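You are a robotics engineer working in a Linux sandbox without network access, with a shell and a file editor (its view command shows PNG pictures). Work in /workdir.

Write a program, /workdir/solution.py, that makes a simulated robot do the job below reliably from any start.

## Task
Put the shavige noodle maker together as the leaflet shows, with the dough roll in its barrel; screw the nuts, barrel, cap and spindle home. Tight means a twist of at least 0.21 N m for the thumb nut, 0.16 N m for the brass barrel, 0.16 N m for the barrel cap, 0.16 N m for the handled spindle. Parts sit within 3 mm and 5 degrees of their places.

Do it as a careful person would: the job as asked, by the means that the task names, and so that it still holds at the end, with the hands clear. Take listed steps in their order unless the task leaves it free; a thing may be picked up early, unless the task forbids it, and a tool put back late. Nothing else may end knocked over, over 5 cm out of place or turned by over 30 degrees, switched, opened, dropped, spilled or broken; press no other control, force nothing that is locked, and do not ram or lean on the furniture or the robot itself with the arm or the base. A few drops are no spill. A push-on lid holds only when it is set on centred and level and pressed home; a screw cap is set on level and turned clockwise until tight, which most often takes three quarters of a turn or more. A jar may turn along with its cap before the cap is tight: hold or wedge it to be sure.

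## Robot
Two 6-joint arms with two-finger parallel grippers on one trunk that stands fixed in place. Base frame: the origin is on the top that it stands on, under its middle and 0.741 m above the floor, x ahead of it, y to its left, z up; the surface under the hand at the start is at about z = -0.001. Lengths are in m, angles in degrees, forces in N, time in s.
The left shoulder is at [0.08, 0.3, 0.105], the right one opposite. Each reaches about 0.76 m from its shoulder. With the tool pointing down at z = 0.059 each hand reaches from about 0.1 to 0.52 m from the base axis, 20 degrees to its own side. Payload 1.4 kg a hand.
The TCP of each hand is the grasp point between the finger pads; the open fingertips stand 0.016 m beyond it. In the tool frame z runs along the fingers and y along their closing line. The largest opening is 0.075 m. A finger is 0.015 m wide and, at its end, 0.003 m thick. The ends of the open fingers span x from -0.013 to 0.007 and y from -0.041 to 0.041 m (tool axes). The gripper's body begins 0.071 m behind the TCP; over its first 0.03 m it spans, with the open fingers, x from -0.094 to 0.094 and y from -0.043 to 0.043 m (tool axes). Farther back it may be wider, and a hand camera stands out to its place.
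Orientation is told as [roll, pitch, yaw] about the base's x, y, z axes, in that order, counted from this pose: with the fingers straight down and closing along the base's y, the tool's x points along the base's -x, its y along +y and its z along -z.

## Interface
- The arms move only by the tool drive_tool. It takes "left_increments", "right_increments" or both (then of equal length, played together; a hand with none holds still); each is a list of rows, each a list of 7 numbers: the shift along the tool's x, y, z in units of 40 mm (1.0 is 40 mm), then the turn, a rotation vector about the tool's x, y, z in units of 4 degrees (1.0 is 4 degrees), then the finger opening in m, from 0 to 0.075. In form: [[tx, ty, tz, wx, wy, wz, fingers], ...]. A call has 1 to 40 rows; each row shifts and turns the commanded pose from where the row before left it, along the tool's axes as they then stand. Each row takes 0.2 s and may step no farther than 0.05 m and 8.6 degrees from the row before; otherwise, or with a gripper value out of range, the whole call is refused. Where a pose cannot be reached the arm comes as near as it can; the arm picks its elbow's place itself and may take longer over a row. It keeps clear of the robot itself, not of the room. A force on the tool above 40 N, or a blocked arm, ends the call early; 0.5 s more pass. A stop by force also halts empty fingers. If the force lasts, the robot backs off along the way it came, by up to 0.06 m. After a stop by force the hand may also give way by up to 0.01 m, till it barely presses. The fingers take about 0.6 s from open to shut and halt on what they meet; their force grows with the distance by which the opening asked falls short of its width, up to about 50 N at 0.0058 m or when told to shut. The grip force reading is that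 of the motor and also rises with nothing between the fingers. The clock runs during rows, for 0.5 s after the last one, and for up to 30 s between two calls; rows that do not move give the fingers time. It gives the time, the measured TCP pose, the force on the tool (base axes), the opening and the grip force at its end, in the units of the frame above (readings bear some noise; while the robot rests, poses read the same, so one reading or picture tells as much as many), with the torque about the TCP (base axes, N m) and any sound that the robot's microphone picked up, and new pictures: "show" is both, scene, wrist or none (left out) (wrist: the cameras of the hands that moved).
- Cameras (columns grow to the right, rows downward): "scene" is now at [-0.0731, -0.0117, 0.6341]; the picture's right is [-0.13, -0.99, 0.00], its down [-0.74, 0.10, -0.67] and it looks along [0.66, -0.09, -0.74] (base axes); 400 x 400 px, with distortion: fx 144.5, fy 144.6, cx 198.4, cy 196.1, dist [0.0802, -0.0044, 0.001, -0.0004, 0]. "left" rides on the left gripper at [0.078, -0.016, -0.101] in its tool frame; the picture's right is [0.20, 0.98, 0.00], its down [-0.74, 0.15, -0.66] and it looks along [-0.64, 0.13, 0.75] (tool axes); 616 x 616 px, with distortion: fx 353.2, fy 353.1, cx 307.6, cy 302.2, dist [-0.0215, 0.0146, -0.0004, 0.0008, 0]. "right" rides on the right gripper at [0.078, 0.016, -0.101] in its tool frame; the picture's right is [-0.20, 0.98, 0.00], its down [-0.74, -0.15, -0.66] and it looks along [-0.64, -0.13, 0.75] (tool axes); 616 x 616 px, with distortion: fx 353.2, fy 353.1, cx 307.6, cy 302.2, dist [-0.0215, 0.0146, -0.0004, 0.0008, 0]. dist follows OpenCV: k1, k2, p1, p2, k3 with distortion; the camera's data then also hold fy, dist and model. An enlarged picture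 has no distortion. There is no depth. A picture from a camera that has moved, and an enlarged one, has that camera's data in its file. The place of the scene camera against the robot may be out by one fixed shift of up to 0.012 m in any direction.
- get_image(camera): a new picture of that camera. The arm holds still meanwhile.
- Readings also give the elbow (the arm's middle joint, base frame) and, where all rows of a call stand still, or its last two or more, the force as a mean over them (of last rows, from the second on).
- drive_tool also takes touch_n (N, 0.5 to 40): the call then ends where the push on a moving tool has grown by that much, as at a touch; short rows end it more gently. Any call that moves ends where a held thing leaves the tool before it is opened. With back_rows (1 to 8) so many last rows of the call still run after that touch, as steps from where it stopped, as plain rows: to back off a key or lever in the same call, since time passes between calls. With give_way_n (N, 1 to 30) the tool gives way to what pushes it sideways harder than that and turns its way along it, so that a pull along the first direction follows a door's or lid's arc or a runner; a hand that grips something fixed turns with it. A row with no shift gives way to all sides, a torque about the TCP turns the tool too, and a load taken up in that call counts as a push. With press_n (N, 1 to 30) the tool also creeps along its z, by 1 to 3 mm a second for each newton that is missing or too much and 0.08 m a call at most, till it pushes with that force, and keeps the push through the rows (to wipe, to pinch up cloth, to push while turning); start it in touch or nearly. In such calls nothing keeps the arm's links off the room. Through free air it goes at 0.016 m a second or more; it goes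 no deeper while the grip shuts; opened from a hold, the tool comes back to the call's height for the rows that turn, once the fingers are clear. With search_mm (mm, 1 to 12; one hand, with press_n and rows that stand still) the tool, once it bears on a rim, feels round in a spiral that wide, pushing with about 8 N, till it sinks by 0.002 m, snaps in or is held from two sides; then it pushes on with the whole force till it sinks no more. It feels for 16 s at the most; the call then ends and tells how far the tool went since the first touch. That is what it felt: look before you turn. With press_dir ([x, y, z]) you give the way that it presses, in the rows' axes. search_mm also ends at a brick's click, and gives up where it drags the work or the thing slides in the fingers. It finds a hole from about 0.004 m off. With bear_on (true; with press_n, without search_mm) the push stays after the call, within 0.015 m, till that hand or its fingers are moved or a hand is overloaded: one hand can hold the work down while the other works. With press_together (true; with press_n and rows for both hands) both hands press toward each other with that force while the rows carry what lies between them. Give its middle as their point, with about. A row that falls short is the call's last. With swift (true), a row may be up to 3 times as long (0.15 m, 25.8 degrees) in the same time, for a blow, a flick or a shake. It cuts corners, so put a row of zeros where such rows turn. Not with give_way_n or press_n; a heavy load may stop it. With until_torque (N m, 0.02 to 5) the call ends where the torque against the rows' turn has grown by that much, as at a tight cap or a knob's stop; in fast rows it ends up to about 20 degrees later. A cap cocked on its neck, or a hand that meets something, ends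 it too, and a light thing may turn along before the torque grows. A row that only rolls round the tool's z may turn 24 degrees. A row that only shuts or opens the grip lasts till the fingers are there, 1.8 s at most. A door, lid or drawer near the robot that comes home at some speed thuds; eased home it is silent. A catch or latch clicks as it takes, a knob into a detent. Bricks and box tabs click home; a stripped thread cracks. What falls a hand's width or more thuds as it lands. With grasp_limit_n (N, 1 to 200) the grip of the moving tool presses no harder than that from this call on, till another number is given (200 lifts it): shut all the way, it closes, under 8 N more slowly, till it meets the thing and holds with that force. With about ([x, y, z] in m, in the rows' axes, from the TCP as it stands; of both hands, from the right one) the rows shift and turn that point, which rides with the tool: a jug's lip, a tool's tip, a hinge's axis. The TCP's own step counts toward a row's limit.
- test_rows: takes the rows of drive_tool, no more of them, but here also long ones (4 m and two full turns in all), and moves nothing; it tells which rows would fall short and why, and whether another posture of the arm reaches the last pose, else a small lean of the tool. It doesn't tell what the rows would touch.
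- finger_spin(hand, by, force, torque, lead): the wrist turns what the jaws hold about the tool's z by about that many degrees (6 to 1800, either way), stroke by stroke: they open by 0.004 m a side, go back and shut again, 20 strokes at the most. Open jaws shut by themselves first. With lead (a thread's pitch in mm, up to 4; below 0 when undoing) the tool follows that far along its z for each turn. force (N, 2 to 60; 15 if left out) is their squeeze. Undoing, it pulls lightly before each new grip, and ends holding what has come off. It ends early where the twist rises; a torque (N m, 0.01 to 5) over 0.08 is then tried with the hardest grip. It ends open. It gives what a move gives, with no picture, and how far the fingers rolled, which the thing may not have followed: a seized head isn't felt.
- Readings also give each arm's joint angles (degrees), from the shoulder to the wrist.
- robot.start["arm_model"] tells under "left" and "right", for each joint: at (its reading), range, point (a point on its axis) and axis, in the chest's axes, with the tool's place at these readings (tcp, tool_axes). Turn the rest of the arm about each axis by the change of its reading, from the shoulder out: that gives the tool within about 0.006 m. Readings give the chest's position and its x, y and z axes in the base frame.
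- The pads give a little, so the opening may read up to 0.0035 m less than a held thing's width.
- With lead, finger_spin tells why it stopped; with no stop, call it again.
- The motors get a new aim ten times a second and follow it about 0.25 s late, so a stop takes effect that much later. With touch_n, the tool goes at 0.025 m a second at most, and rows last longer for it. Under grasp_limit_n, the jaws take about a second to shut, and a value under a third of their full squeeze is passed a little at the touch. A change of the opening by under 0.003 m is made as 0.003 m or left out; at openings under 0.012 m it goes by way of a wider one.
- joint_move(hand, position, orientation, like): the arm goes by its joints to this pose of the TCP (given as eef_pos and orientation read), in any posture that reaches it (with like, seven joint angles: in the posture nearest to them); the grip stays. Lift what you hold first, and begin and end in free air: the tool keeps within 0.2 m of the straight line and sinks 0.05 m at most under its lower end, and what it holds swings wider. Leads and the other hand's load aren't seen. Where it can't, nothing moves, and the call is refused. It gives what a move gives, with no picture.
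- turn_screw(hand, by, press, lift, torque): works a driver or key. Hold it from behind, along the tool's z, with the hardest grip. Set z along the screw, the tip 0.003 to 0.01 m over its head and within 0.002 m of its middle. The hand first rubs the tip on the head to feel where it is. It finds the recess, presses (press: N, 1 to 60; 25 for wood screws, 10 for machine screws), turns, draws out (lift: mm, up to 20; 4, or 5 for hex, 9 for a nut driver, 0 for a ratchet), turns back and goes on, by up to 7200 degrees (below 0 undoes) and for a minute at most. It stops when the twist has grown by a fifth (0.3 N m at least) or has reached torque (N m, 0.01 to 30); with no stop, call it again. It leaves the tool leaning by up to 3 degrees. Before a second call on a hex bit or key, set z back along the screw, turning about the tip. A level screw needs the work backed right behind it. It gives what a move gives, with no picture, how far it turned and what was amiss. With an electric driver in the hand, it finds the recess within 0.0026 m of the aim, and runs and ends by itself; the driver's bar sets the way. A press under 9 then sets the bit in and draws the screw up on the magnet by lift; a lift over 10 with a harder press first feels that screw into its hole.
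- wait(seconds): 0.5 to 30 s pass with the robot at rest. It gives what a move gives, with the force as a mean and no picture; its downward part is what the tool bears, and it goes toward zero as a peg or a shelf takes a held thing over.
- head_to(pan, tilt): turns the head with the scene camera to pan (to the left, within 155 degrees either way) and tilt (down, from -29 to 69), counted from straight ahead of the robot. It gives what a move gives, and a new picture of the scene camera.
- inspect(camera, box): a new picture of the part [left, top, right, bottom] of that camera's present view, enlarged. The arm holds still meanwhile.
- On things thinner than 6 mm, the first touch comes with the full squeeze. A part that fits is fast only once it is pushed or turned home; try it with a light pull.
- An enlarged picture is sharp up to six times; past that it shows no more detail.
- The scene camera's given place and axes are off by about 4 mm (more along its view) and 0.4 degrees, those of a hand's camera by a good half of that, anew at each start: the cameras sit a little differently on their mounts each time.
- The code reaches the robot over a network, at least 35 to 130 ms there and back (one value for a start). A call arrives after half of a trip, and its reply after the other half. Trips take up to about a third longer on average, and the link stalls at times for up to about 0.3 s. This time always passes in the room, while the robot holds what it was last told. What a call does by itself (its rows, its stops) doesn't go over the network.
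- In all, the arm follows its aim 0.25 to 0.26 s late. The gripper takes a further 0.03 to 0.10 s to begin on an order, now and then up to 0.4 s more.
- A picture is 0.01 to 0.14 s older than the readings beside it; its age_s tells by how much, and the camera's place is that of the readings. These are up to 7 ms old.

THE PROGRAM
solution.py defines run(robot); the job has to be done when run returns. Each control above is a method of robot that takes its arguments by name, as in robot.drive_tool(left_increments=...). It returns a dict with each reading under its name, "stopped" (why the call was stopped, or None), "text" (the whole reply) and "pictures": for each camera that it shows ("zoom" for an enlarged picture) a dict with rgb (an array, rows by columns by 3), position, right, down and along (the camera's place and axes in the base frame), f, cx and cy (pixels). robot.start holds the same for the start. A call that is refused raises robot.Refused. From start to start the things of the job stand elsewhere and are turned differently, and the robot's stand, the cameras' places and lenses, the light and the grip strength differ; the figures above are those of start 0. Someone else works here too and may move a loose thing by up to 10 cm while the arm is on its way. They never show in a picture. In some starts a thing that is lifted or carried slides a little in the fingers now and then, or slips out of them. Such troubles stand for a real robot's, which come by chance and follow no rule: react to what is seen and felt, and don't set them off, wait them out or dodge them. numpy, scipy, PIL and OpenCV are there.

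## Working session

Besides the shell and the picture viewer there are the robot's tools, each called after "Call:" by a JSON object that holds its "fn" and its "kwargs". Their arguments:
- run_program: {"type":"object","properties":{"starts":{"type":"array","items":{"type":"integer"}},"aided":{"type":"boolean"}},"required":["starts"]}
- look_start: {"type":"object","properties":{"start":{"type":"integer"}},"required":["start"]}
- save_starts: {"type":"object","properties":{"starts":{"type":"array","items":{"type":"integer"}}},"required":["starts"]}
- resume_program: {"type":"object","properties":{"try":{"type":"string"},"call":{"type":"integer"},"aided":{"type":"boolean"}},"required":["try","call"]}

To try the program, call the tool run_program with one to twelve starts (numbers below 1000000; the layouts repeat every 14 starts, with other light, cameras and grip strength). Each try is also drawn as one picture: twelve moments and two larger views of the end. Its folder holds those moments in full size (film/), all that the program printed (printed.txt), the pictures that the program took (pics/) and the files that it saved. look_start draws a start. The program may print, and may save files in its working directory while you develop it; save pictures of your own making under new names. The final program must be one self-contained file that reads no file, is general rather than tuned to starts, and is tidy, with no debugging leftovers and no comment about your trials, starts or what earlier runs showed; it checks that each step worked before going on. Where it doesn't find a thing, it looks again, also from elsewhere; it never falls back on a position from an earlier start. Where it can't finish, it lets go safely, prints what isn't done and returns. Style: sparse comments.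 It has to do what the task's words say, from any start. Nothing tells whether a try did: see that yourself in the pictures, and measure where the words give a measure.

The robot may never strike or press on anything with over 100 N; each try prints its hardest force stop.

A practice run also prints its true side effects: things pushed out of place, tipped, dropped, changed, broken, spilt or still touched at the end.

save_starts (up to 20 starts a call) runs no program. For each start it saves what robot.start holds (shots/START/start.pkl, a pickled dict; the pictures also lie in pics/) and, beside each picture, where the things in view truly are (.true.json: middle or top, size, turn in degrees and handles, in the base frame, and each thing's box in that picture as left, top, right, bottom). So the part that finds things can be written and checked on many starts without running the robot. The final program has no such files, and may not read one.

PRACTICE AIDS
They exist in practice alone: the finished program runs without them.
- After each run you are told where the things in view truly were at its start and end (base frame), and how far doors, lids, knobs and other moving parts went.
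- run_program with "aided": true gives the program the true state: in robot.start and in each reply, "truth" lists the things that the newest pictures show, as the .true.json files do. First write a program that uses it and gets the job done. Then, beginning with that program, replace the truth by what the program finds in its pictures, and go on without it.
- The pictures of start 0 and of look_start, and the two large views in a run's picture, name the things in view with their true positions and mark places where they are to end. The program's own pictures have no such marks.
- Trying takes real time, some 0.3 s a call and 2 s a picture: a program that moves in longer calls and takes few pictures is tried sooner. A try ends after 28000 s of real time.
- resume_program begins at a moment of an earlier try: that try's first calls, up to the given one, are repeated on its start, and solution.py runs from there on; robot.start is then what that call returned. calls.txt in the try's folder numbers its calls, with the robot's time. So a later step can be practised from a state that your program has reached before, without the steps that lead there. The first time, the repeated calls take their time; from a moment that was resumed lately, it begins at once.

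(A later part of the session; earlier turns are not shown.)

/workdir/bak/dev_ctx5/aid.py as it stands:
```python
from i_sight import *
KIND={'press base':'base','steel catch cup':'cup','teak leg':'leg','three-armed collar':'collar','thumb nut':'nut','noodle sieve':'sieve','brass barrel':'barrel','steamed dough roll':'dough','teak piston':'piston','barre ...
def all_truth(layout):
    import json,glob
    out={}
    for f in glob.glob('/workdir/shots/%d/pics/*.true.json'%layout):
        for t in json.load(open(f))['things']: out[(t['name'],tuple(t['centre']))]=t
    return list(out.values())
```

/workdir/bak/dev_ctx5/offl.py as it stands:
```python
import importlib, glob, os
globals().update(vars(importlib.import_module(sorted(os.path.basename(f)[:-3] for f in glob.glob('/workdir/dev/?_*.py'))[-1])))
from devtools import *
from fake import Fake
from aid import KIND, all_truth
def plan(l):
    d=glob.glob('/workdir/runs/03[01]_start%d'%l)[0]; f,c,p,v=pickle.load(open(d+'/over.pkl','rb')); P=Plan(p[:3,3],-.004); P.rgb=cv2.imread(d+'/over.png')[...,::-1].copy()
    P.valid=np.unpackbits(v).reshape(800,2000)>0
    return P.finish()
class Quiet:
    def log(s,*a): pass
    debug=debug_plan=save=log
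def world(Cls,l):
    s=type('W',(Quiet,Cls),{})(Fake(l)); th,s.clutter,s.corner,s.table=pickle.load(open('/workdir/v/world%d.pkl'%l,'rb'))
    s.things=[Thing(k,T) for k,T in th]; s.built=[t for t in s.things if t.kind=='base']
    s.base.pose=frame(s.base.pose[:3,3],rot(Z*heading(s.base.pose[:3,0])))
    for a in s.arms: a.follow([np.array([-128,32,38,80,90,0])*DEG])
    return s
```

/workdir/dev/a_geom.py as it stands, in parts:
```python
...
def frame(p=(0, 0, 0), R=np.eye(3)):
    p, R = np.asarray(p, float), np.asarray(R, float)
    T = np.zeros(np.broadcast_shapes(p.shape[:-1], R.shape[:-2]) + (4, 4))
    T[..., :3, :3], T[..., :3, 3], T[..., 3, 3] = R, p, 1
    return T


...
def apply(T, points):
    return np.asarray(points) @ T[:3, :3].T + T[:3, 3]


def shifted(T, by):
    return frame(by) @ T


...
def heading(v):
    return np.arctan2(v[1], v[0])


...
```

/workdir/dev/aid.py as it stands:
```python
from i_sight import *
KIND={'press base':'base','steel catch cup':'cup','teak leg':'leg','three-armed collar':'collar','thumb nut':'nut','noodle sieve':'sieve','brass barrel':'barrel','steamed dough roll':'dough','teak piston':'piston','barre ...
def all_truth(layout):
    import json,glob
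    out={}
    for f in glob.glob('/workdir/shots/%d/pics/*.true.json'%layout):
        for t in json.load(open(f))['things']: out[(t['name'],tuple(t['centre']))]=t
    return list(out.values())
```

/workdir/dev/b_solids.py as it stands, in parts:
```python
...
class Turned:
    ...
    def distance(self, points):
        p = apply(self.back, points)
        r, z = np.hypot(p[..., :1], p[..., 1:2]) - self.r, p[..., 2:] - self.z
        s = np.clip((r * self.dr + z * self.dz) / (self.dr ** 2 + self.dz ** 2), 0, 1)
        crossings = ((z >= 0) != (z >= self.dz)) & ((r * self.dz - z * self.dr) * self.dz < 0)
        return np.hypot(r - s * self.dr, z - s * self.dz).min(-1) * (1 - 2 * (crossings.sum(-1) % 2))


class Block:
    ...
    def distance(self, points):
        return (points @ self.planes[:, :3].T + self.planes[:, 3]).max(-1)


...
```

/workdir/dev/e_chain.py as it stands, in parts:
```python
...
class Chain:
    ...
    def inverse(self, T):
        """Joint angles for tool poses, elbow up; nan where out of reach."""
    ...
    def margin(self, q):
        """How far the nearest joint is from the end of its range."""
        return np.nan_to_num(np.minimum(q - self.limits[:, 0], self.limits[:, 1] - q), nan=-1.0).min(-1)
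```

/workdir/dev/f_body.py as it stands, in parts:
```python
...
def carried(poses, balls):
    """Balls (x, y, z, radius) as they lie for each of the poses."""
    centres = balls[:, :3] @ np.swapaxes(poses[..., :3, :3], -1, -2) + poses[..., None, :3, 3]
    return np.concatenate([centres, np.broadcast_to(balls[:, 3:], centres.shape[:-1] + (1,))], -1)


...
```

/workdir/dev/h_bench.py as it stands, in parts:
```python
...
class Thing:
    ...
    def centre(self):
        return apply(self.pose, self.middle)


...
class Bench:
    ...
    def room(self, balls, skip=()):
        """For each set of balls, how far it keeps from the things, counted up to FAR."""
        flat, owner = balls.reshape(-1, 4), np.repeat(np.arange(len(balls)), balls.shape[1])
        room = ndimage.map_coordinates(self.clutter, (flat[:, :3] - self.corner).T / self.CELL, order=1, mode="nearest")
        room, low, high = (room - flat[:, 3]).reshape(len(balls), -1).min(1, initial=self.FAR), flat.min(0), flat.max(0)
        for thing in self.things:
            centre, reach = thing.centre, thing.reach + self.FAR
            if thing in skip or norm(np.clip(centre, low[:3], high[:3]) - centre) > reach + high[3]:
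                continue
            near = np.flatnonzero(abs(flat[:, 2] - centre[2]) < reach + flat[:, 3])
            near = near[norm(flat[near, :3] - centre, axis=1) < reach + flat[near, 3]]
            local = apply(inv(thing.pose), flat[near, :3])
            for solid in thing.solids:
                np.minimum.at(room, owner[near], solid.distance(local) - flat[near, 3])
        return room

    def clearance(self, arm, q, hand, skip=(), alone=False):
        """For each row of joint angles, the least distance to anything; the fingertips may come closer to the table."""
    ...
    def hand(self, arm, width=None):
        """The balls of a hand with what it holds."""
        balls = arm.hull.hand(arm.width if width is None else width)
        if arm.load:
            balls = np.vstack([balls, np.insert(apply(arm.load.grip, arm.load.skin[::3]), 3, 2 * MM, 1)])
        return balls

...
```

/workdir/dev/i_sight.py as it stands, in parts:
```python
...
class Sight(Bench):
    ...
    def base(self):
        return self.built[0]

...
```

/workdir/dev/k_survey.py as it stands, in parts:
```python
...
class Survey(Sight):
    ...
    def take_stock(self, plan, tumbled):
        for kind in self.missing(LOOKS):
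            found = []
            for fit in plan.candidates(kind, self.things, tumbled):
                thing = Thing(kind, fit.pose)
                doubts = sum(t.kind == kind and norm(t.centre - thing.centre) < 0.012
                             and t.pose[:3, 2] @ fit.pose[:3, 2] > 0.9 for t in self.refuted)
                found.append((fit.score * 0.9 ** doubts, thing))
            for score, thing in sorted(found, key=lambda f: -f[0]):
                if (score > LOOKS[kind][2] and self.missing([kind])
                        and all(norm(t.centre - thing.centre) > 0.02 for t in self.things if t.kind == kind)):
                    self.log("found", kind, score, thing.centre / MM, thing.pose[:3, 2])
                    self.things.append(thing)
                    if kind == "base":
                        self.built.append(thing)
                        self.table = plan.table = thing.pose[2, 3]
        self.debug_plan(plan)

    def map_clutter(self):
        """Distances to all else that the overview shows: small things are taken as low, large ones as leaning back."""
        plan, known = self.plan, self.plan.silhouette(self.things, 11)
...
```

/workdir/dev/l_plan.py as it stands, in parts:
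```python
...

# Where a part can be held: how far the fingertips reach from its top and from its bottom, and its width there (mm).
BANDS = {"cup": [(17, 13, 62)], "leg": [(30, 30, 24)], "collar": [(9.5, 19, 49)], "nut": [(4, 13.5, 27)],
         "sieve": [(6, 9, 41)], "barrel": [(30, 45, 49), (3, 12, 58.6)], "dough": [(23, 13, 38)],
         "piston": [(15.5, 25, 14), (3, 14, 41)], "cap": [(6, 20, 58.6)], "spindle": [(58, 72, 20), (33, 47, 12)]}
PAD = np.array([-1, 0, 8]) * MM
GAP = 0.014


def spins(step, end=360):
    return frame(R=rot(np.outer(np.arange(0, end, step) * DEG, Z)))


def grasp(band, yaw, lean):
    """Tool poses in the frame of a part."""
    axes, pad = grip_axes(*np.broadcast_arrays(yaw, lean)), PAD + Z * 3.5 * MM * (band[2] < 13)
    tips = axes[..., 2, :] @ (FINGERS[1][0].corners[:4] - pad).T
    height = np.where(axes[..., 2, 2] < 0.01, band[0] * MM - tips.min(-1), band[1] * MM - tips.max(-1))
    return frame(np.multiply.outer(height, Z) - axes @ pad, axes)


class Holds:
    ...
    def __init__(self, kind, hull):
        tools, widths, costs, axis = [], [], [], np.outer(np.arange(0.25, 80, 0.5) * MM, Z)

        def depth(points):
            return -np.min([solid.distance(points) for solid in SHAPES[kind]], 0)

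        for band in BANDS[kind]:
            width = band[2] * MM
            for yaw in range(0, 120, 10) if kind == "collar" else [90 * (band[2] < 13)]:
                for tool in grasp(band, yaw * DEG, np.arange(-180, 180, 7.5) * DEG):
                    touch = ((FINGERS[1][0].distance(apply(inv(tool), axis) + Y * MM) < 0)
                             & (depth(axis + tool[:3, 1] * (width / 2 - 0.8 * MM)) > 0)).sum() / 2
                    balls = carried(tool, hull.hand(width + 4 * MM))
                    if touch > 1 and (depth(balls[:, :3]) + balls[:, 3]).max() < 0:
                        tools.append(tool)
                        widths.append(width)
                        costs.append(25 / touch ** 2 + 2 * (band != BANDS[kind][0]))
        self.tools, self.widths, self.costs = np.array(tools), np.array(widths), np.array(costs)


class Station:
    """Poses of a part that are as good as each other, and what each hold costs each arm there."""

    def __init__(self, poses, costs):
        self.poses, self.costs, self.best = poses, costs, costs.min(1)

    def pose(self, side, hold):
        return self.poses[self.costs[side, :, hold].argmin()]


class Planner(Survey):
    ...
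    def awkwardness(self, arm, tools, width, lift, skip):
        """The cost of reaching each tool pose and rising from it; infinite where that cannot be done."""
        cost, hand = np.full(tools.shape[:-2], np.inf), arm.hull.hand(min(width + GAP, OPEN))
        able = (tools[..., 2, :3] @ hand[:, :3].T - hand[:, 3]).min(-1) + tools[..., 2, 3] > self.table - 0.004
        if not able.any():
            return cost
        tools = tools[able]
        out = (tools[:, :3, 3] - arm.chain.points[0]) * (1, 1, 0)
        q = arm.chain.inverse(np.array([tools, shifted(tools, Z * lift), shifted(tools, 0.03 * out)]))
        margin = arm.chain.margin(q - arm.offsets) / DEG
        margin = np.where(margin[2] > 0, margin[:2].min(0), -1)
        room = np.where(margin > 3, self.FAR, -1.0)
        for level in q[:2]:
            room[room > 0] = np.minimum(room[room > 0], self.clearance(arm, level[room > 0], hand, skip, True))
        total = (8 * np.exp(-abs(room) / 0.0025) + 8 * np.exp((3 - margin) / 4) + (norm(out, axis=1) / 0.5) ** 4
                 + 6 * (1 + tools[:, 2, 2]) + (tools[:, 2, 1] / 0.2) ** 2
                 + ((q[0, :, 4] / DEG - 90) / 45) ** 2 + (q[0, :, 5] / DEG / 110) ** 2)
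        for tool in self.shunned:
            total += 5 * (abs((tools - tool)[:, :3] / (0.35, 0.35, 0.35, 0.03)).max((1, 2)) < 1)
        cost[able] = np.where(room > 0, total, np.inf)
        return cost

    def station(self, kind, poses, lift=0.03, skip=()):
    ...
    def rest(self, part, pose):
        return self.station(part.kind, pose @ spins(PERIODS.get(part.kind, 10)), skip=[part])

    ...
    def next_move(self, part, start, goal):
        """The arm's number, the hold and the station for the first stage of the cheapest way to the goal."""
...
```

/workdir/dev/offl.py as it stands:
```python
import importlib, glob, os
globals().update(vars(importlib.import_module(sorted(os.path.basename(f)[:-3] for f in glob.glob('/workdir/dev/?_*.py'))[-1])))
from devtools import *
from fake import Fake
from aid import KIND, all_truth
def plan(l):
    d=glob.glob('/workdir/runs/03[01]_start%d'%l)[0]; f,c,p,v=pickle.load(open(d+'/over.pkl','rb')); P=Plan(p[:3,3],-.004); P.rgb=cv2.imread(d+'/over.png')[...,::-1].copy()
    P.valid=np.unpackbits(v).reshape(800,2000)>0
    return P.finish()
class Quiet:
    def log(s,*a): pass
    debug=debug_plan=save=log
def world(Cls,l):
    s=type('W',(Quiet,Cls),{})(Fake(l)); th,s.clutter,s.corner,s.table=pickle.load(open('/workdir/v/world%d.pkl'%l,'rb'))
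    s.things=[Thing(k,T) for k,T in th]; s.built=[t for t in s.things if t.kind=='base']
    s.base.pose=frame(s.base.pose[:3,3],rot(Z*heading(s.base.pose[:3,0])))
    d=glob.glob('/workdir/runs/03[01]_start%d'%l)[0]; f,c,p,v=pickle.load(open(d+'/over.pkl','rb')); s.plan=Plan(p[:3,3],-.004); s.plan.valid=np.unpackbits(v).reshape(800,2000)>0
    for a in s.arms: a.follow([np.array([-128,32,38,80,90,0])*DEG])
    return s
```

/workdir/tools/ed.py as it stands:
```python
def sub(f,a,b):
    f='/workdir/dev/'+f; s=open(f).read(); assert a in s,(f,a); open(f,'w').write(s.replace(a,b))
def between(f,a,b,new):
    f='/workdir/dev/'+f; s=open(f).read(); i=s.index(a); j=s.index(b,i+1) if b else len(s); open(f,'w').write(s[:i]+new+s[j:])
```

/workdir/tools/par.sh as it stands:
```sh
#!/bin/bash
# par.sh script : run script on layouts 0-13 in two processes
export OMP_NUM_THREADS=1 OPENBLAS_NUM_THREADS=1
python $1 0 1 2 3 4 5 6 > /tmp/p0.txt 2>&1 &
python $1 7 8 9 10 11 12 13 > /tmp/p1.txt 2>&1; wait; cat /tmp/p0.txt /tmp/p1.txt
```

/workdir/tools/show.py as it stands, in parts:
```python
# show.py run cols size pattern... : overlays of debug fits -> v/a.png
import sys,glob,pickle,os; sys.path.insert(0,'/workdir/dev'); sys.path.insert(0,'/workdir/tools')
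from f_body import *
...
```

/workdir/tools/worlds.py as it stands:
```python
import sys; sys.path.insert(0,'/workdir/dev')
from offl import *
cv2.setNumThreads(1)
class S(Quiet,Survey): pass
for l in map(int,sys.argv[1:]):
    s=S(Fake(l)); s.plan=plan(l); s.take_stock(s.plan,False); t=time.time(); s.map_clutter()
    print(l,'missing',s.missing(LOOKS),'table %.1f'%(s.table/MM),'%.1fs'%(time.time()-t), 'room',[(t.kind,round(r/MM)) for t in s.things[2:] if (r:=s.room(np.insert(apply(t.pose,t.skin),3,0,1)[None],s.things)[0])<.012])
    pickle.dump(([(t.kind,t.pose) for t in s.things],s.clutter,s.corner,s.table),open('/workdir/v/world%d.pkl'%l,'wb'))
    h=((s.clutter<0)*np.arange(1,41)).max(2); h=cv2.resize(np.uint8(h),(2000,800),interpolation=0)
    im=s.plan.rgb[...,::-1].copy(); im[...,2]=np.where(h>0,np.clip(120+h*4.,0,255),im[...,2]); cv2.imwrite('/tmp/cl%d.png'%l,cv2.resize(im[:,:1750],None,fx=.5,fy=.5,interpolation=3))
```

View /workdir/v/a.png

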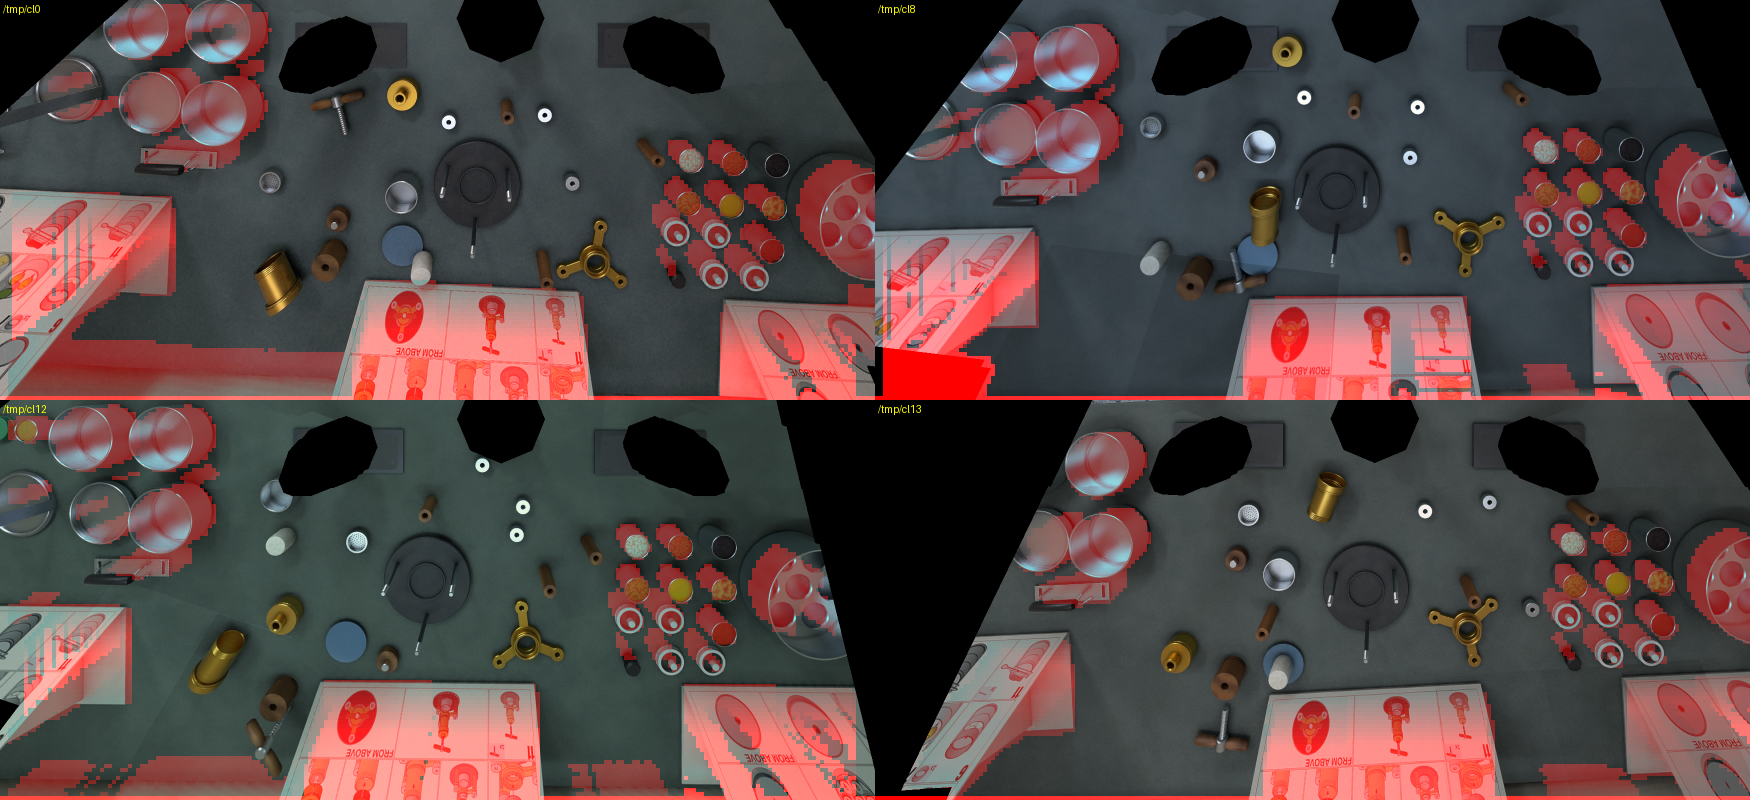

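```bash
cd /workdir && cat > /tmp/e.py <<'E'
import sys; sys.path.insert(0,'/workdir/tools')
from ed import *
sub('l_plan.py','''range(0, 120, 10) if kind == "collar" else [90 * (band[2] < 13)]:''','''range(0, PERIODS.get(kind, 1), 10):''')
E
python /tmp/e.py; cat > /tmp/q.py <<'E'
import sys; sys.path.insert(0,'/workdir/dev')
from offl import *
for l in map(int,sys.argv[1:]):
    t0=time.time(); s=world(Planner,l); t1=time.time()-t0
    s.things=[t for t in s.things if t.kind in('plate','base','saucer','holder','spindle')]
    sp=s.things[-1]; ho=s.things[-2]
    s.log=lambda *a: print('   %s%s %s l%d%s %.0f+%.0f+%.0f%s'%(a[1][:4],'*' if a[2]=='stop' else '','LR'[a[3]],a[5],'' if a[6]==BANDS[a[1]][0][2] else 'w%d'%a[6],*a[8:11],'+%.0f'%a[11] if a[11] else ''))
    st=s.rest(sp,sp.pose); c1=st.best.min(); s.things.remove(ho); c2=s.rest(sp,sp.pose).best.min(); s.things.append(ho)
    print(l,'%.1fs'%t1,len(s.holds['spindle'].tools),'holder in spindle frame',apply(inv(sp.pose),ho.pose[:3,3])/MM,'z axis',sp.pose[:3,2],'x',sp.pose[:3,0],'tip z',round((sp.pose[2,3]-s.table)/MM,1),'cost %.1f without holder %.1f'%(c1,c2))
    goal=s.station('spindle',s.base.pose@frame(Z*.183)@spins(10),.013)
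    try: s.next_move(sp,st,goal)
    except Trouble: print('   FAIL')
E
tools/par.sh /tmp/q.py
```

```text
0 1.8s 586 holder in spindle frame [  87.51    6.48 -223.65] z axis [-0.97 -0.25  0.06] x [ 0.25 -0.97 -0.01] tip z 8.8 cost 1.4 without holder 1.4
   spin L l97w12 11+2+7
1 1.8s 586 holder in spindle frame [-61.47 -13.86  32.07] z axis [-0.21  0.98  0.03] x [-0.98 -0.21 -0.03] tip z 10.9 cost 1.5 without holder 1.5
   spin R l-52w12 3+2+5
2 1.8s 586 holder in spindle frame [ 83.25 -21.06 111.08] z axis [0.12 0.99 0.09] x [-0.99  0.12  0.02] tip z 10.2 cost 5.0 without holder 5.0
   spin R l-67w12 6+2+7
3 1.7s 586 holder in spindle frame [ 5.87 34.46  2.81] z axis [-0.01 -0.01  1.  ] x [-1.   -0.02 -0.01] tip z -0.7 cost 0.4 without holder 0.4
   spin R l37 1+0+2
4 1.8s 586 holder in spindle frame [-1.84 -8.93 -0.7 ] z axis [-0.    0.02  1.  ] x [-0.46 -0.89  0.01] tip z 0.8 cost inf without holder inf
   FAIL
5 1.7s 586 holder in spindle frame [-74.2  -10.86 126.18] z axis [-0.92 -0.4  -0.  ] x [ 0.4  -0.92 -0.03] tip z 9.8 cost 8.8 without holder 8.8
   spin R l-52w12 9+2+6
6 1.8s 586 holder in spindle frame [39.26 -7.11 26.44] z axis [-1.    0.06 -0.01] x [-0.06 -1.   -0.05] tip z 8.5 cost inf without holder 0.9
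   FAIL
7 1.8s 586 holder in spindle frame [-51.27  -9.48  21.57] z axis [-1.   -0.07  0.02] x [ 0.07 -1.    0.04] tip z 11.1 cost 2.2 without holder 0.9
   spin R l-45w12 3+2+5
8 1.8s 586 holder in spindle frame [-76.25  -4.92  26.47] z axis [0.97 0.23 0.04] x [-0.23  0.97  0.03] tip z 8.0 cost 10.0 without holder 10.0
   spin R l97w12 10+2+7
9 1.8s 586 holder in spindle frame [-32.36 -10.65  21.74] z axis [-0.98 -0.22  0.  ] x [ 0.22 -0.97 -0.01] tip z 10.5 cost inf without holder 0.7
   FAIL
10 1.8s 586 holder in spindle frame [-33.45   5.75   0.59] z axis [ 0.01 -0.01  1.  ] x [-1.    0.05  0.01] tip z -0.6 cost 1.4 without holder 1.4
   spin R l37 2+0+2
11 1.8s 586 holder in spindle frame [94.53 -9.1  -2.02] z axis [0.52 0.85 0.02] x [-0.85  0.52 -0.01] tip z 10.3 cost 6.5 without holder 6.5
   spin R l97w12 12+2+8
12 1.8s 586 holder in spindle frame [ 35.24 -14.54  -0.05] z axis [-0.01  0.01  1.  ] x [-0.87 -0.49 -0.  ] tip z 0.2 cost 2.9 without holder 2.9
   spin R l37 3+0+1
13 1.7s 586 holder in spindle frame [  3.39  -8.83 -70.92] z axis [ 0.99 -0.11  0.01] x [0.11 0.99 0.01] tip z 9.7 cost 2.7 without holder 2.7
   spin* R l119w12 3+2+1+19
```

```bash
cd /workdir && cat > /tmp/e.py <<'E'
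import sys; sys.path.insert(0,'/workdir/tools')
from ed import *
between('l_plan.py','# Where a part','PAD =','''# Where a part can be held: how far the fingertips reach from its top and from its bottom, and its width there (mm).
HANDLE = (25, 37, 16.6)
BANDS = {"cup": [(17, 13, 62)], "leg": [(30, 30, 24)], "collar": [(9.5, 19, 49)], "nut": [(4, 13.5, 27)],
         "sieve": [(6, 9, 41)], "barrel": [(30, 45, 49), (3, 12, 58.6)], "dough": [(23, 13, 38)],
         "piston": [(15.5, 25, 14), (3, 14, 41)], "cap": [(6, 20, 58.6)],
         "spindle": [(58, 72, 20), (33, 47, 12), (16, 32, 12), HANDLE]}
''')
between('l_plan.py','        tools, widths, costs, axis','class Station','''        def depth(points):
            return -np.min([solid.distance(points) for solid in SHAPES[kind]], 0)

        axis, rows = np.outer(np.arange(0.25, 80, 0.5) * MM, (0, 0, 1, 0)), []
        for band in BANDS[kind]:
            width, mount = band[2] * MM, ACROSS if band is HANDLE else np.eye(4)
            yaw, lean = np.mgrid[0:360 if band is HANDLE else PERIODS.get(kind, 1):15, -180:180:7.5].reshape(2, -1)
            tools, core = mount @ grasp(band, yaw * DEG, lean * DEG), carried(mount, axis)
            touch = ((FINGERS[1][0].distance(carried(inv(tools), core)[..., :3] + Y * MM) < 0)
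                     & (depth(core[:, :3] + tools[:, None, :3, 1] * (width / 2 - 0.8 * MM)) > 0)).sum(1) / 2
            balls = carried(tools, hull.hand(width + 4 * MM))
            good = (touch > 1) & ((depth(balls[..., :3]) + balls[..., 3]).max(1) < 0)
            rows.append((tools[good], np.full(good.sum(), width), 25 / touch[good] ** 2 + 3 * (band != BANDS[kind][0])))
        self.tools, self.widths, self.costs = map(np.concatenate, zip(*rows))


''')
sub('l_plan.py','''        able = (tools[..., 2, :3] @ hand[:, :3].T - hand[:, 3]).min(-1) + tools[..., 2, 3] > self.table - 0.004
''','''        rind = hand[ConvexHull(hand[:, :3]).vertices]
        able = (tools[..., 2, :3] @ rind[:, :3].T - rind[:, 3]).min(-1) + tools[..., 2, 3] > self.table - 0.003
''')
sub('l_plan.py','8 * np.exp(-abs(room) / 0.0025) + 8 * np.exp((3 - margin) / 4)','16 * np.exp(-abs(room) / 0.002) + 10 * np.exp((3 - margin) / 3.5)')
sub('k_survey.py','''                        self.table = plan.table = thing.pose[2, 3]
''','''                        self.table = plan.table = thing.pose[2, 3]
                    for holder in (t for t in self.things if t.kind == "holder" and kind == "spindle"):
                        if norm(holder.pose[:2, 3] - thing.centre[:2]) < 0.02:
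                            thing.pose[:3, 3] = apply(holder.pose, 6 * MM * Z)
''')
E
python /tmp/e.py; python tools/worlds.py 4; tools/par.sh /tmp/q.py | cut -c1-20,110-
```

```text
4 missing [] table -7.8 0.2s room []
0 2.0s 1511 holder i] tip z 8.8 cost 0.6 without holder 0.6
   spin L l89w12 12+
1 2.0s 1511 holder iip z 10.9 cost 1.5 without holder 1.5
   spin R l-52w12 3+
2 1.9s 1511 holder iz 10.2 cost 1.9 without holder 1.9
   spin R l-67w12 4+
3 1.9s 1511 holder iz -0.7 cost 0.3 without holder 0.3
   spin R l37 1+0+1
4 1.8s 1511 holder iz 6.0 cost 9.9 without holder 9.9
   spin R l14w16 10+
5 1.9s 1511 holder iip z 9.8 cost 3.9 without holder 3.9
   spin R l-45w12 8+
6 1.9s 1511 holder iz 8.5 cost inf without holder 0.8
   FAIL
7 2.1s 1511 holder iip z 11.1 cost 1.3 without holder 0.8
   spin R l-45w12 3+
8 2.0s 1511 holder iz 8.0 cost 2.8 without holder 2.8
   spin* R l-52w16 3
9 1.9s 1511 holder iip z 10.5 cost 1.1 without holder 0.6
   spin* R l135w16 1
10 1.9s 1511 holder tip z -0.6 cost 1.5 without holder 1.5
   spin R l37 2+0+1
11 1.9s 1511 holder 10.3 cost 2.7 without holder 2.7
   spin R l-82w12 5+
12 2.1s 1511 holder tip z 0.2 cost 2.3 without holder 2.3
   spin R l37 3+0+1
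13 2.0s 1511 holder  z 9.7 cost 2.1 without holder 2.1
   spin* R l112w12 2
```

```bash
cd /workdir && sed -i 's/(band\[2\] < 13)/(band[2] < 13 or band is HANDLE)/' dev/l_plan.py && tools/par.sh /tmp/q.py | grep -v holder
```

```text
   spin L l89w12 12+3+7
   spin R l-52w12 3+3+5
   spin R l-67w12 4+3+7
   spin R l37 1+0+1
   spin R l14w16 10+3+8
   spin R l-45w12 8+3+5
   FAIL
   spin R l-45w12 3+3+5
   spin* R l-52w16 2+3+0+18
   spin* R l135w16 1+3+0+18
   spin R l37 2+0+1
   spin R l-82w12 5+3+13
   spin R l37 3+0+1
   spin* R l112w12 2+3+1+19
```

```bash
cd /workdir && cat > /tmp/q2.py <<'E'
import sys; sys.path.insert(0,'/workdir/dev')
from offl import *
for l in map(int,sys.argv[1:]):
    s=world(Planner,l)
    s.things=[t for t in s.things if t.kind in('plate','base','saucer','holder','spindle')]
    sp=s.things[-1]; H=s.holds['spindle']; arm=s.arms[1]
    print(l,[(t['name'],t['centre'],t['foot_top_z'],t['tilt']) for t in all_truth(l) if 'spindle' in t['name'] or 'base' in t['name']], s.table, sp.pose[:3,3])
    for w in np.unique(H.widths):
        T=((sp.pose@spins(180))[:,None]@H.tools[H.widths==w]).reshape(-1,4,4); q=arm.chain.inverse(T); m=np.minimum(arm.chain.margin(q),arm.chain.margin(arm.chain.inverse(shifted(T,Z*.03))))/DEG
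        T,q,m=T[m>3],q[m>3],m[m>3]; hand=arm.hull.hand(w+GAP); B=carried(T,hand)
        if not len(T): continue
        low=(B[...,2]-B[...,3]).min(1)-s.table
        r=np.array([s.room(B,[u for u in s.things if u is not t]) for t in s.things[2:5]]).T
        c=s.clearance(arm,q,hand,[sp],True)
        for i in np.argsort(-np.minimum(low+.003,c))[:3]: print('  w',w,'low %.1f'%(low[i]/MM),r[i]/MM,'c %.1f'%(c[i]/MM),'m %.0f'%m[i],'lean %.0f'%(np.arccos(-T[i,2,2])/DEG),'ytilt %.2f'%T[i,2,1])
E
python /tmp/q2.py 6 0 11 5
```

```text
6 [('handled spindle', [0.458, -0.271, 0.0], [-0.015, 0.015], 87), ('spindle holder', [0.471, -0.312, 0.009], [-0.009, 0.027], 0)] -0.008294437356529944 [ 0.49 -0.28  0.  ]
  w 0.012 low -4.3 [30.    9.31 -1.77] c -1.8 m 34 lean 31 ytilt -0.46
  w 0.012 low -4.8 [30.    8.09 -1.63] c -1.6 m 46 lean 35 ytilt -0.46
  w 0.012 low -3.7 [24.99 10.54 -1.89] c -1.9 m 22 lean 28 ytilt -0.46
  w 0.0166 low 2.7 [30.   -0.09 30.  ] c -0.1 m 29 lean 10 ytilt -0.01
  w 0.0166 low 3.5 [30.   -0.13  4.36] c -0.1 m 24 lean 3 ytilt 0.01
  w 0.0166 low 3.5 [30.   -0.25 30.  ] c -0.3 m 27 lean 3 ytilt -0.01
  w 0.02 low -43.6 [30.   -1.69 20.73] c -43.6 m 4 lean 89 ytilt -1.00
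0 [('handled spindle', [0.192, -0.314, 0.009], [-0.001, 0.019], 90)] 0.0024653065749970665 [ 0.23 -0.3   0.01]
  w 0.012 low 4.2 [30. 30. 30.] c 10.2 m 13 lean 26 ytilt 0.01
  w 0.012 low 4.1 [30. 30. 30.] c 10.1 m 10 lean 33 ytilt 0.01
  w 0.012 low 3.6 [30. 30. 30.] c 9.6 m 17 lean 18 ytilt 0.01
  w 0.0166 low 5.7 [30. 30. 30.] c 10.6 m 21 lean 3 ytilt -0.06
  w 0.0166 low 5.3 [27.28 27.28 27.28] c 11.3 m 19 lean 9 ytilt -0.06
  w 0.0166 low 5.0 [14.46 14.46 14.46] c 11.0 m 18 lean 16 ytilt -0.06
  w 0.02 low -33.5 [30. 30. 30.] c -58.6 m 11 lean 75 ytilt 0.96
  w 0.02 low -33.7 [-6.4 -6.4 -6.4] c -62.1 m 7 lean 77 ytilt -0.97
  w 0.02 low -37.5 [30. 30. 30.] c -63.3 m 10 lean 76 ytilt 0.96
11 [('handled spindle', [0.589, -0.537, 0.001], [-0.009, 0.011], 90)] -0.003407064781370553 [ 0.56 -0.56  0.01]
  w 0.012 low 1.4 [13.43 13.43 13.43] c 7.4 m 18 lean 15 ytilt 0.27
  w 0.012 low 1.3 [27.17 27.17 17.86] c 7.3 m 20 lean 18 ytilt 0.27
  w 0.012 low 1.2 [30.   30.   14.63] c 7.2 m 21 lean 22 ytilt 0.27
  w 0.0166 low 3.1 [8.6 8.6 8.6] c 8.6 m 28 lean 23 ytilt 0.02
  w 0.0166 low 2.7 [14.51 14.51 14.51] c 8.7 m 48 lean 38 ytilt 0.02
  w 0.0166 low 2.6 [6. 6. 6.] c 6.0 m 46 lean 30 ytilt 0.02
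  w 0.02 low -39.8 [ 30.    30.   -10.95] c -39.7 m 28 lean 78 ytilt 0.97
  w 0.02 low -41.4 [-25.2 -25.2 -25.2] c -41.4 m 22 lean 90 ytilt -1.00
  w 0.02 low -41.6 [-25.2 -25.2 -25.2] c -41.6 m 17 lean 90 ytilt -1.00
5 [('handled spindle', [0.554, -0.653, 0.004], [-0.006, 0.014], 90)] 0.005377506955738785 [ 0.59 -0.64  0.02]
  w 0.012 low -1.8 [5.2 5.2 5.2] c 4.2 m 20 lean 40 ytilt -0.23
  w 0.012 low -1.8 [10.62 10.62 10.62] c 4.2 m 31 lean 40 ytilt -0.23
  w 0.012 low -2.0 [10.97 10.97 10.97] c 4.0 m 40 lean 47 ytilt -0.23
  w 0.0166 low 2.3 [5.58 5.58 5.58] c 5.6 m 24 lean 28 ytilt 0.00
  w 0.0166 low -0.9 [26.02 26.02  3.78] c 3.8 m 28 lean 25 ytilt 0.26
  w 0.0166 low -1.4 [19.48 19.48  0.16] c 0.2 m 45 lean 32 ytilt 0.26
  w 0.02 low -41.3 [-24.2 -24.2 -24.2] c -41.2 m 14 lean 88 ytilt 1.00
  w 0.02 low -41.3 [-25.2 -25.2 -25.2] c -41.3 m 23 lean 88 ytilt -1.00
  w 0.02 low -41.3 [-24.2 -24.2 -24.2] c -41.3 m 17 lean 88 ytilt 1.00
```

```bash
cd /workdir && cat > /tmp/e.py <<'E'
import sys; sys.path.insert(0,'/workdir/tools')
from ed import *
sub('h_bench.py','''            local = apply(inv(thing.pose), flat[near, :3])
''','''            local = apply(inv(thing.pose), flat[near, :3]) + Z * 0.006 * (thing.kind == "saucer")
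''')
E
python /tmp/e.py; cat > /tmp/q3.py <<'E'
import sys; sys.path.insert(0,'/workdir/dev')
from offl import *
ST=[('cup',np.eye(4),12,4,0)]+[('leg',T,12,83,0) for T in STUDS]+[('collar',np.eye(4),72,23,0)]+[('nut',T,80,15,7.5) for T in STUDS]+[(k,np.eye(4),*v) for k,v in dict(sieve=(88,4,0),barrel=(80,20,6),dough=(100,55,33),piston=(136,19,0),cap=(143,12,9),spindle=(164,20,1)).items()]
for l in map(int,sys.argv[1:]):
    s=world(Planner,l); print('layout',l,s.base.pose[:2,3]); s.things=s.things[:3]
    for kind,T,seat,mouth,go in ST:
        P=s.base.pose@shifted(T,Z*seat*MM)
        if go:
          for arm in s.arms:
            row=[]; c=heading(P[:3,3]-arm.chain.points[0]); yaws=c+np.arange(-180,180,5)*DEG; hand=arm.hull.hand(min(BANDS[kind][0][2]*MM+.016,OPEN))
            for lean in (0,5,10,15,20,25,30,35,40,50,60,70):
                ok=np.ones(72,bool)
                for h in (0,go):
                    q=arm.chain.inverse(shifted(grasp(BANDS[kind][0],yaws,lean*DEG),P[:3,3]+Z*h*MM)); ok&=(arm.chain.margin(q)>4*DEG); ok[ok]=s.clearance(arm,q[ok],hand,[],True)>.001
                n,i=max((next(n for n in range(73) if n==72 or not ok[(i+n)%72]),i) for i in range(72))
                if n: row.append('%d:%d..%d'%(lean,i*5-180,(i+n-1)*5-180))
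            print('  ',kind,arm.side[0],'r%.2f'%norm((P[:3,3]-arm.chain.points[0])[:2]),' '.join(row))
        s.things.append(Thing(kind,P))
E
python /tmp/q3.py 5 13 2
```

```text
layout 5 [ 0.3  -0.34]
   nut l r0.71 70:-30..15
   nut r r0.31 0:-120..120 5:-115..115 10:-115..115 15:-110..110 20:-105..105 25:-100..100 30:-95..95 35:-90..90 40:-90..90 50:-80..80 60:-75..-25 70:-5..30
   nut l r0.62 50:-40..40 60:-50..50 70:-55..55
   nut r r0.21 0:-120..120 5:-120..120 10:-115..115 15:-110..110 20:-105..105 25:-100..100 30:-95..95 35:-90..-10 40:-85..-15 50:-75..-20 60:-60..-20 70:-50..-10
   nut l r0.72 70:-10..20
   nut r r0.22 0:-120..120 5:-120..120 10:-115..115 15:-110..110 20:-105..105 25:-100..100 30:-95..95 35:-90..90 40:-85..-5 50:-75..-10 60:25..65 70:-50..55
   barrel l r0.68 60:-20..20 70:-35..35
   barrel r r0.24 0:-120..120 5:-115..115 10:-115..115 15:-100..100 20:-95..95 25:-90..90 30:-85..85 35:-80..80 40:-80..80 50:-70..70 60:-65..65 70:-60..60
   dough l r0.68 
   dough r r0.24 50:-65..65
   cap l r0.68 70:-30..30
   cap r r0.24 5:-20..20 10:-55..55 15:-65..65 20:-65..65 25:-65..65 30:-65..65 35:-65..65 40:-65..65 50:-60..60 60:-60..60 70:-55..55
   spindle l r0.68 70:-10..10
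   spindle r r0.24 25:-30..30 30:-40..40 35:-45..45 40:-45..45 50:-50..50 60:-50..50 70:-45..45
layout 13 [ 0.34 -0.02]
   nut l r0.47 15:-60..60 20:-70..70 25:-75..70 30:-75..75 35:-75..75 40:-75..75 50:-75..75 60:-75..0 70:-75..-5
   nut r r0.45 0:110..115 10:-65..65 15:-75..75 20:-80..80 25:-80..80 30:-80..80 35:-80..80 40:-80..80 50:-80..80 60:5..75 70:10..75
   nut l r0.36 0:-120..120 5:-115..115 10:-115..115 15:-110..110 20:-105..105 25:-100..100 30:-95..95 35:-90..90 40:-90..90 50:-85..85 60:-80..80 70:-70..70
   nut r r0.42 0:65..115 5:-115..115 10:-105..105 15:-95..95 20:-90..90 25:-90..90 30:-85..85 35:-85..85 40:-85..85 50:-80..80 60:-75..40 70:-75..35
   nut l r0.45 0:115..115 10:-60..60 15:-75..75 20:-75..75 25:-80..80 30:-80..80 35:-80..80 40:-80..80 50:-30..75 60:-25..75 70:-20..75
   nut r r0.34 0:-120..120 5:-115..115 10:-115..115 15:-110..110 20:-105..105 25:-105..105 30:-100..100 35:-95..95 40:-90..90 50:-85..85 60:-80..80 70:-70..70
   barrel l r0.42 10:-60..60 15:-70..70 20:-75..75 25:-75..75 30:-75..75 35:-75..75 40:-75..75 50:-75..75 60:-75..75 70:-70..70
   barrel r r0.40 0:90..115 5:-90..90 10:-85..85 15:-85..85 20:-85..85 25:-85..85 30:-80..80 35:-80..80 40:-80..80 50:-80..80 60:-75..75 70:-70..70
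   dough l r0.42 50:-70..70
   dough r r0.40 50:-70..70
   cap l r0.42 15:-25..25 20:-50..50 25:-60..60 30:-65..65 35:-65..65 40:-70..70 50:-70..70 60:-70..70 70:-70..70
   cap r r0.40 15:-50..50 20:-60..60 25:-65..65 30:-70..70 35:-70..70 40:-70..70 50:-70..70 60:-70..70 70:-70..70
   spindle l r0.42 25:-10..10 30:-35..35 35:-45..45 40:-50..50 50:-60..60 60:-65..65 70:-65..65
   spindle r r0.40 25:-25..25 30:-40..40 35:-50..50 40:-55..55 50:-60..60 60:-65..65 70:-65..65
layout 2 [ 0.3  -0.26]
   nut l r0.64 50:-25..25 60:-45..10 70:-55..5
   nut r r0.31 0:-120..120 5:-115..115 10:-115..115 15:-110..110 20:-105..105 25:-105..105 30:-100..100 35:-95..95 40:-90..90 50:-85..85 60:-30..20 70:35..70
   nut l r0.54 25:-15..15 30:-40..40 35:-50..50 40:-60..60 50:-65..65 60:-70..70 70:-70..70
   nut r r0.24 0:-120..120 5:-115..115 10:-115..115 15:-110..110 20:-105..105 25:-100..100 30:-95..95 35:-95..95 40:-90..90 50:-80..0 60:-70..60 70:-60..55
   nut l r0.64 50:-25..25 60:-20..45 70:-15..50
   nut r r0.20 0:-125..125 5:-120..120 10:-115..115 15:-110..110 20:-105..105 25:-100..100 30:-95..-5 35:-90..-10 40:-85..-15 50:-75..-20 60:-60..-20 70:-50..-10
   barrel l r0.61 50:-40..40 60:-50..50 70:-60..60
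   barrel r r0.25 0:-120..120 5:-115..115 10:-115..115 15:-110..110 20:-100..100 25:-95..95 30:-90..90 35:-85..85 40:-80..80 50:-75..75 60:-70..70 70:-60..60
   dough l r0.61 50:-30..30
   dough r r0.25 50:-65..65
   cap l r0.61 50:-30..30 60:-45..45 70:-55..55
   cap r r0.25 5:-55..55 10:-70..70 15:-70..70 20:-75..75 25:-70..70 30:-70..70 35:-70..70 40:-70..70 50:-65..65 60:-60..60 70:-55..55
   spindle l r0.61 60:-30..30 70:-45..45
   spindle r r0.25 20:-15..15 25:-35..35 30:-45..45 35:-45..45 40:-50..50 50:-50..50 60:-50..50 70:-50..50
```

```bash
cd /workdir && grep -h -o "drive_tool {[^}]*} [a-z][^|]*" runs/0[12]*/calls.log | sed 's/.*} //' | cut -c1-110 | sort | uniq -c | sort -rn | head; grep -h "left the tool" runs/*/calls.log | cut -c1-400 | head -3; grep -h -E "step|turn" runs/02[2-9]*/log.txt | cut -c1-170 | sed -n '1,400p' | awk 'NR%9==0' | head -30
```

```text
      2 stopped in row 9 (right hand): the torque grew by the amount asked; the commanded pose is now the measured one
      1 stopped in row 7 (right hand): the held thing left the tool; the commanded pose is now the measured one heard:
      1 stopped in row 25 (right hand): the held thing left the tool; the commanded pose is now the measured one stopp
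190 331.3 drive_tool {'right_increments': 30, 'until_torque': 0.25} stopped in row 25 (right hand): the held thing left the tool; the commanded pose is now the measured one stopped in row 25 (right hand): the held thing left the tool; the commanded pose is now the measured one
390 566.5 drive_tool {'right_increments': 11} stopped in row 7 (right hand): the held thing left the tool; the commanded pose is now the measured one heard: thud | stopped in row 7 (right hand): the held thing left the tool; the commanded pose is now the measured one
444 647s step yaw -7.37 pad [-0.14 -0.72 15.35] w 58.2 10.9 F [-2.7 -2.1  0.4] T [ 0.26 -0.08  0.34]
495 694s turn yaw -44.4 pad [-1.18 -1.34 66.91] w 18.9 36.6 F [-4.7 -2.9 -6.8] T [ 0.27 -0.54  0.17]
```

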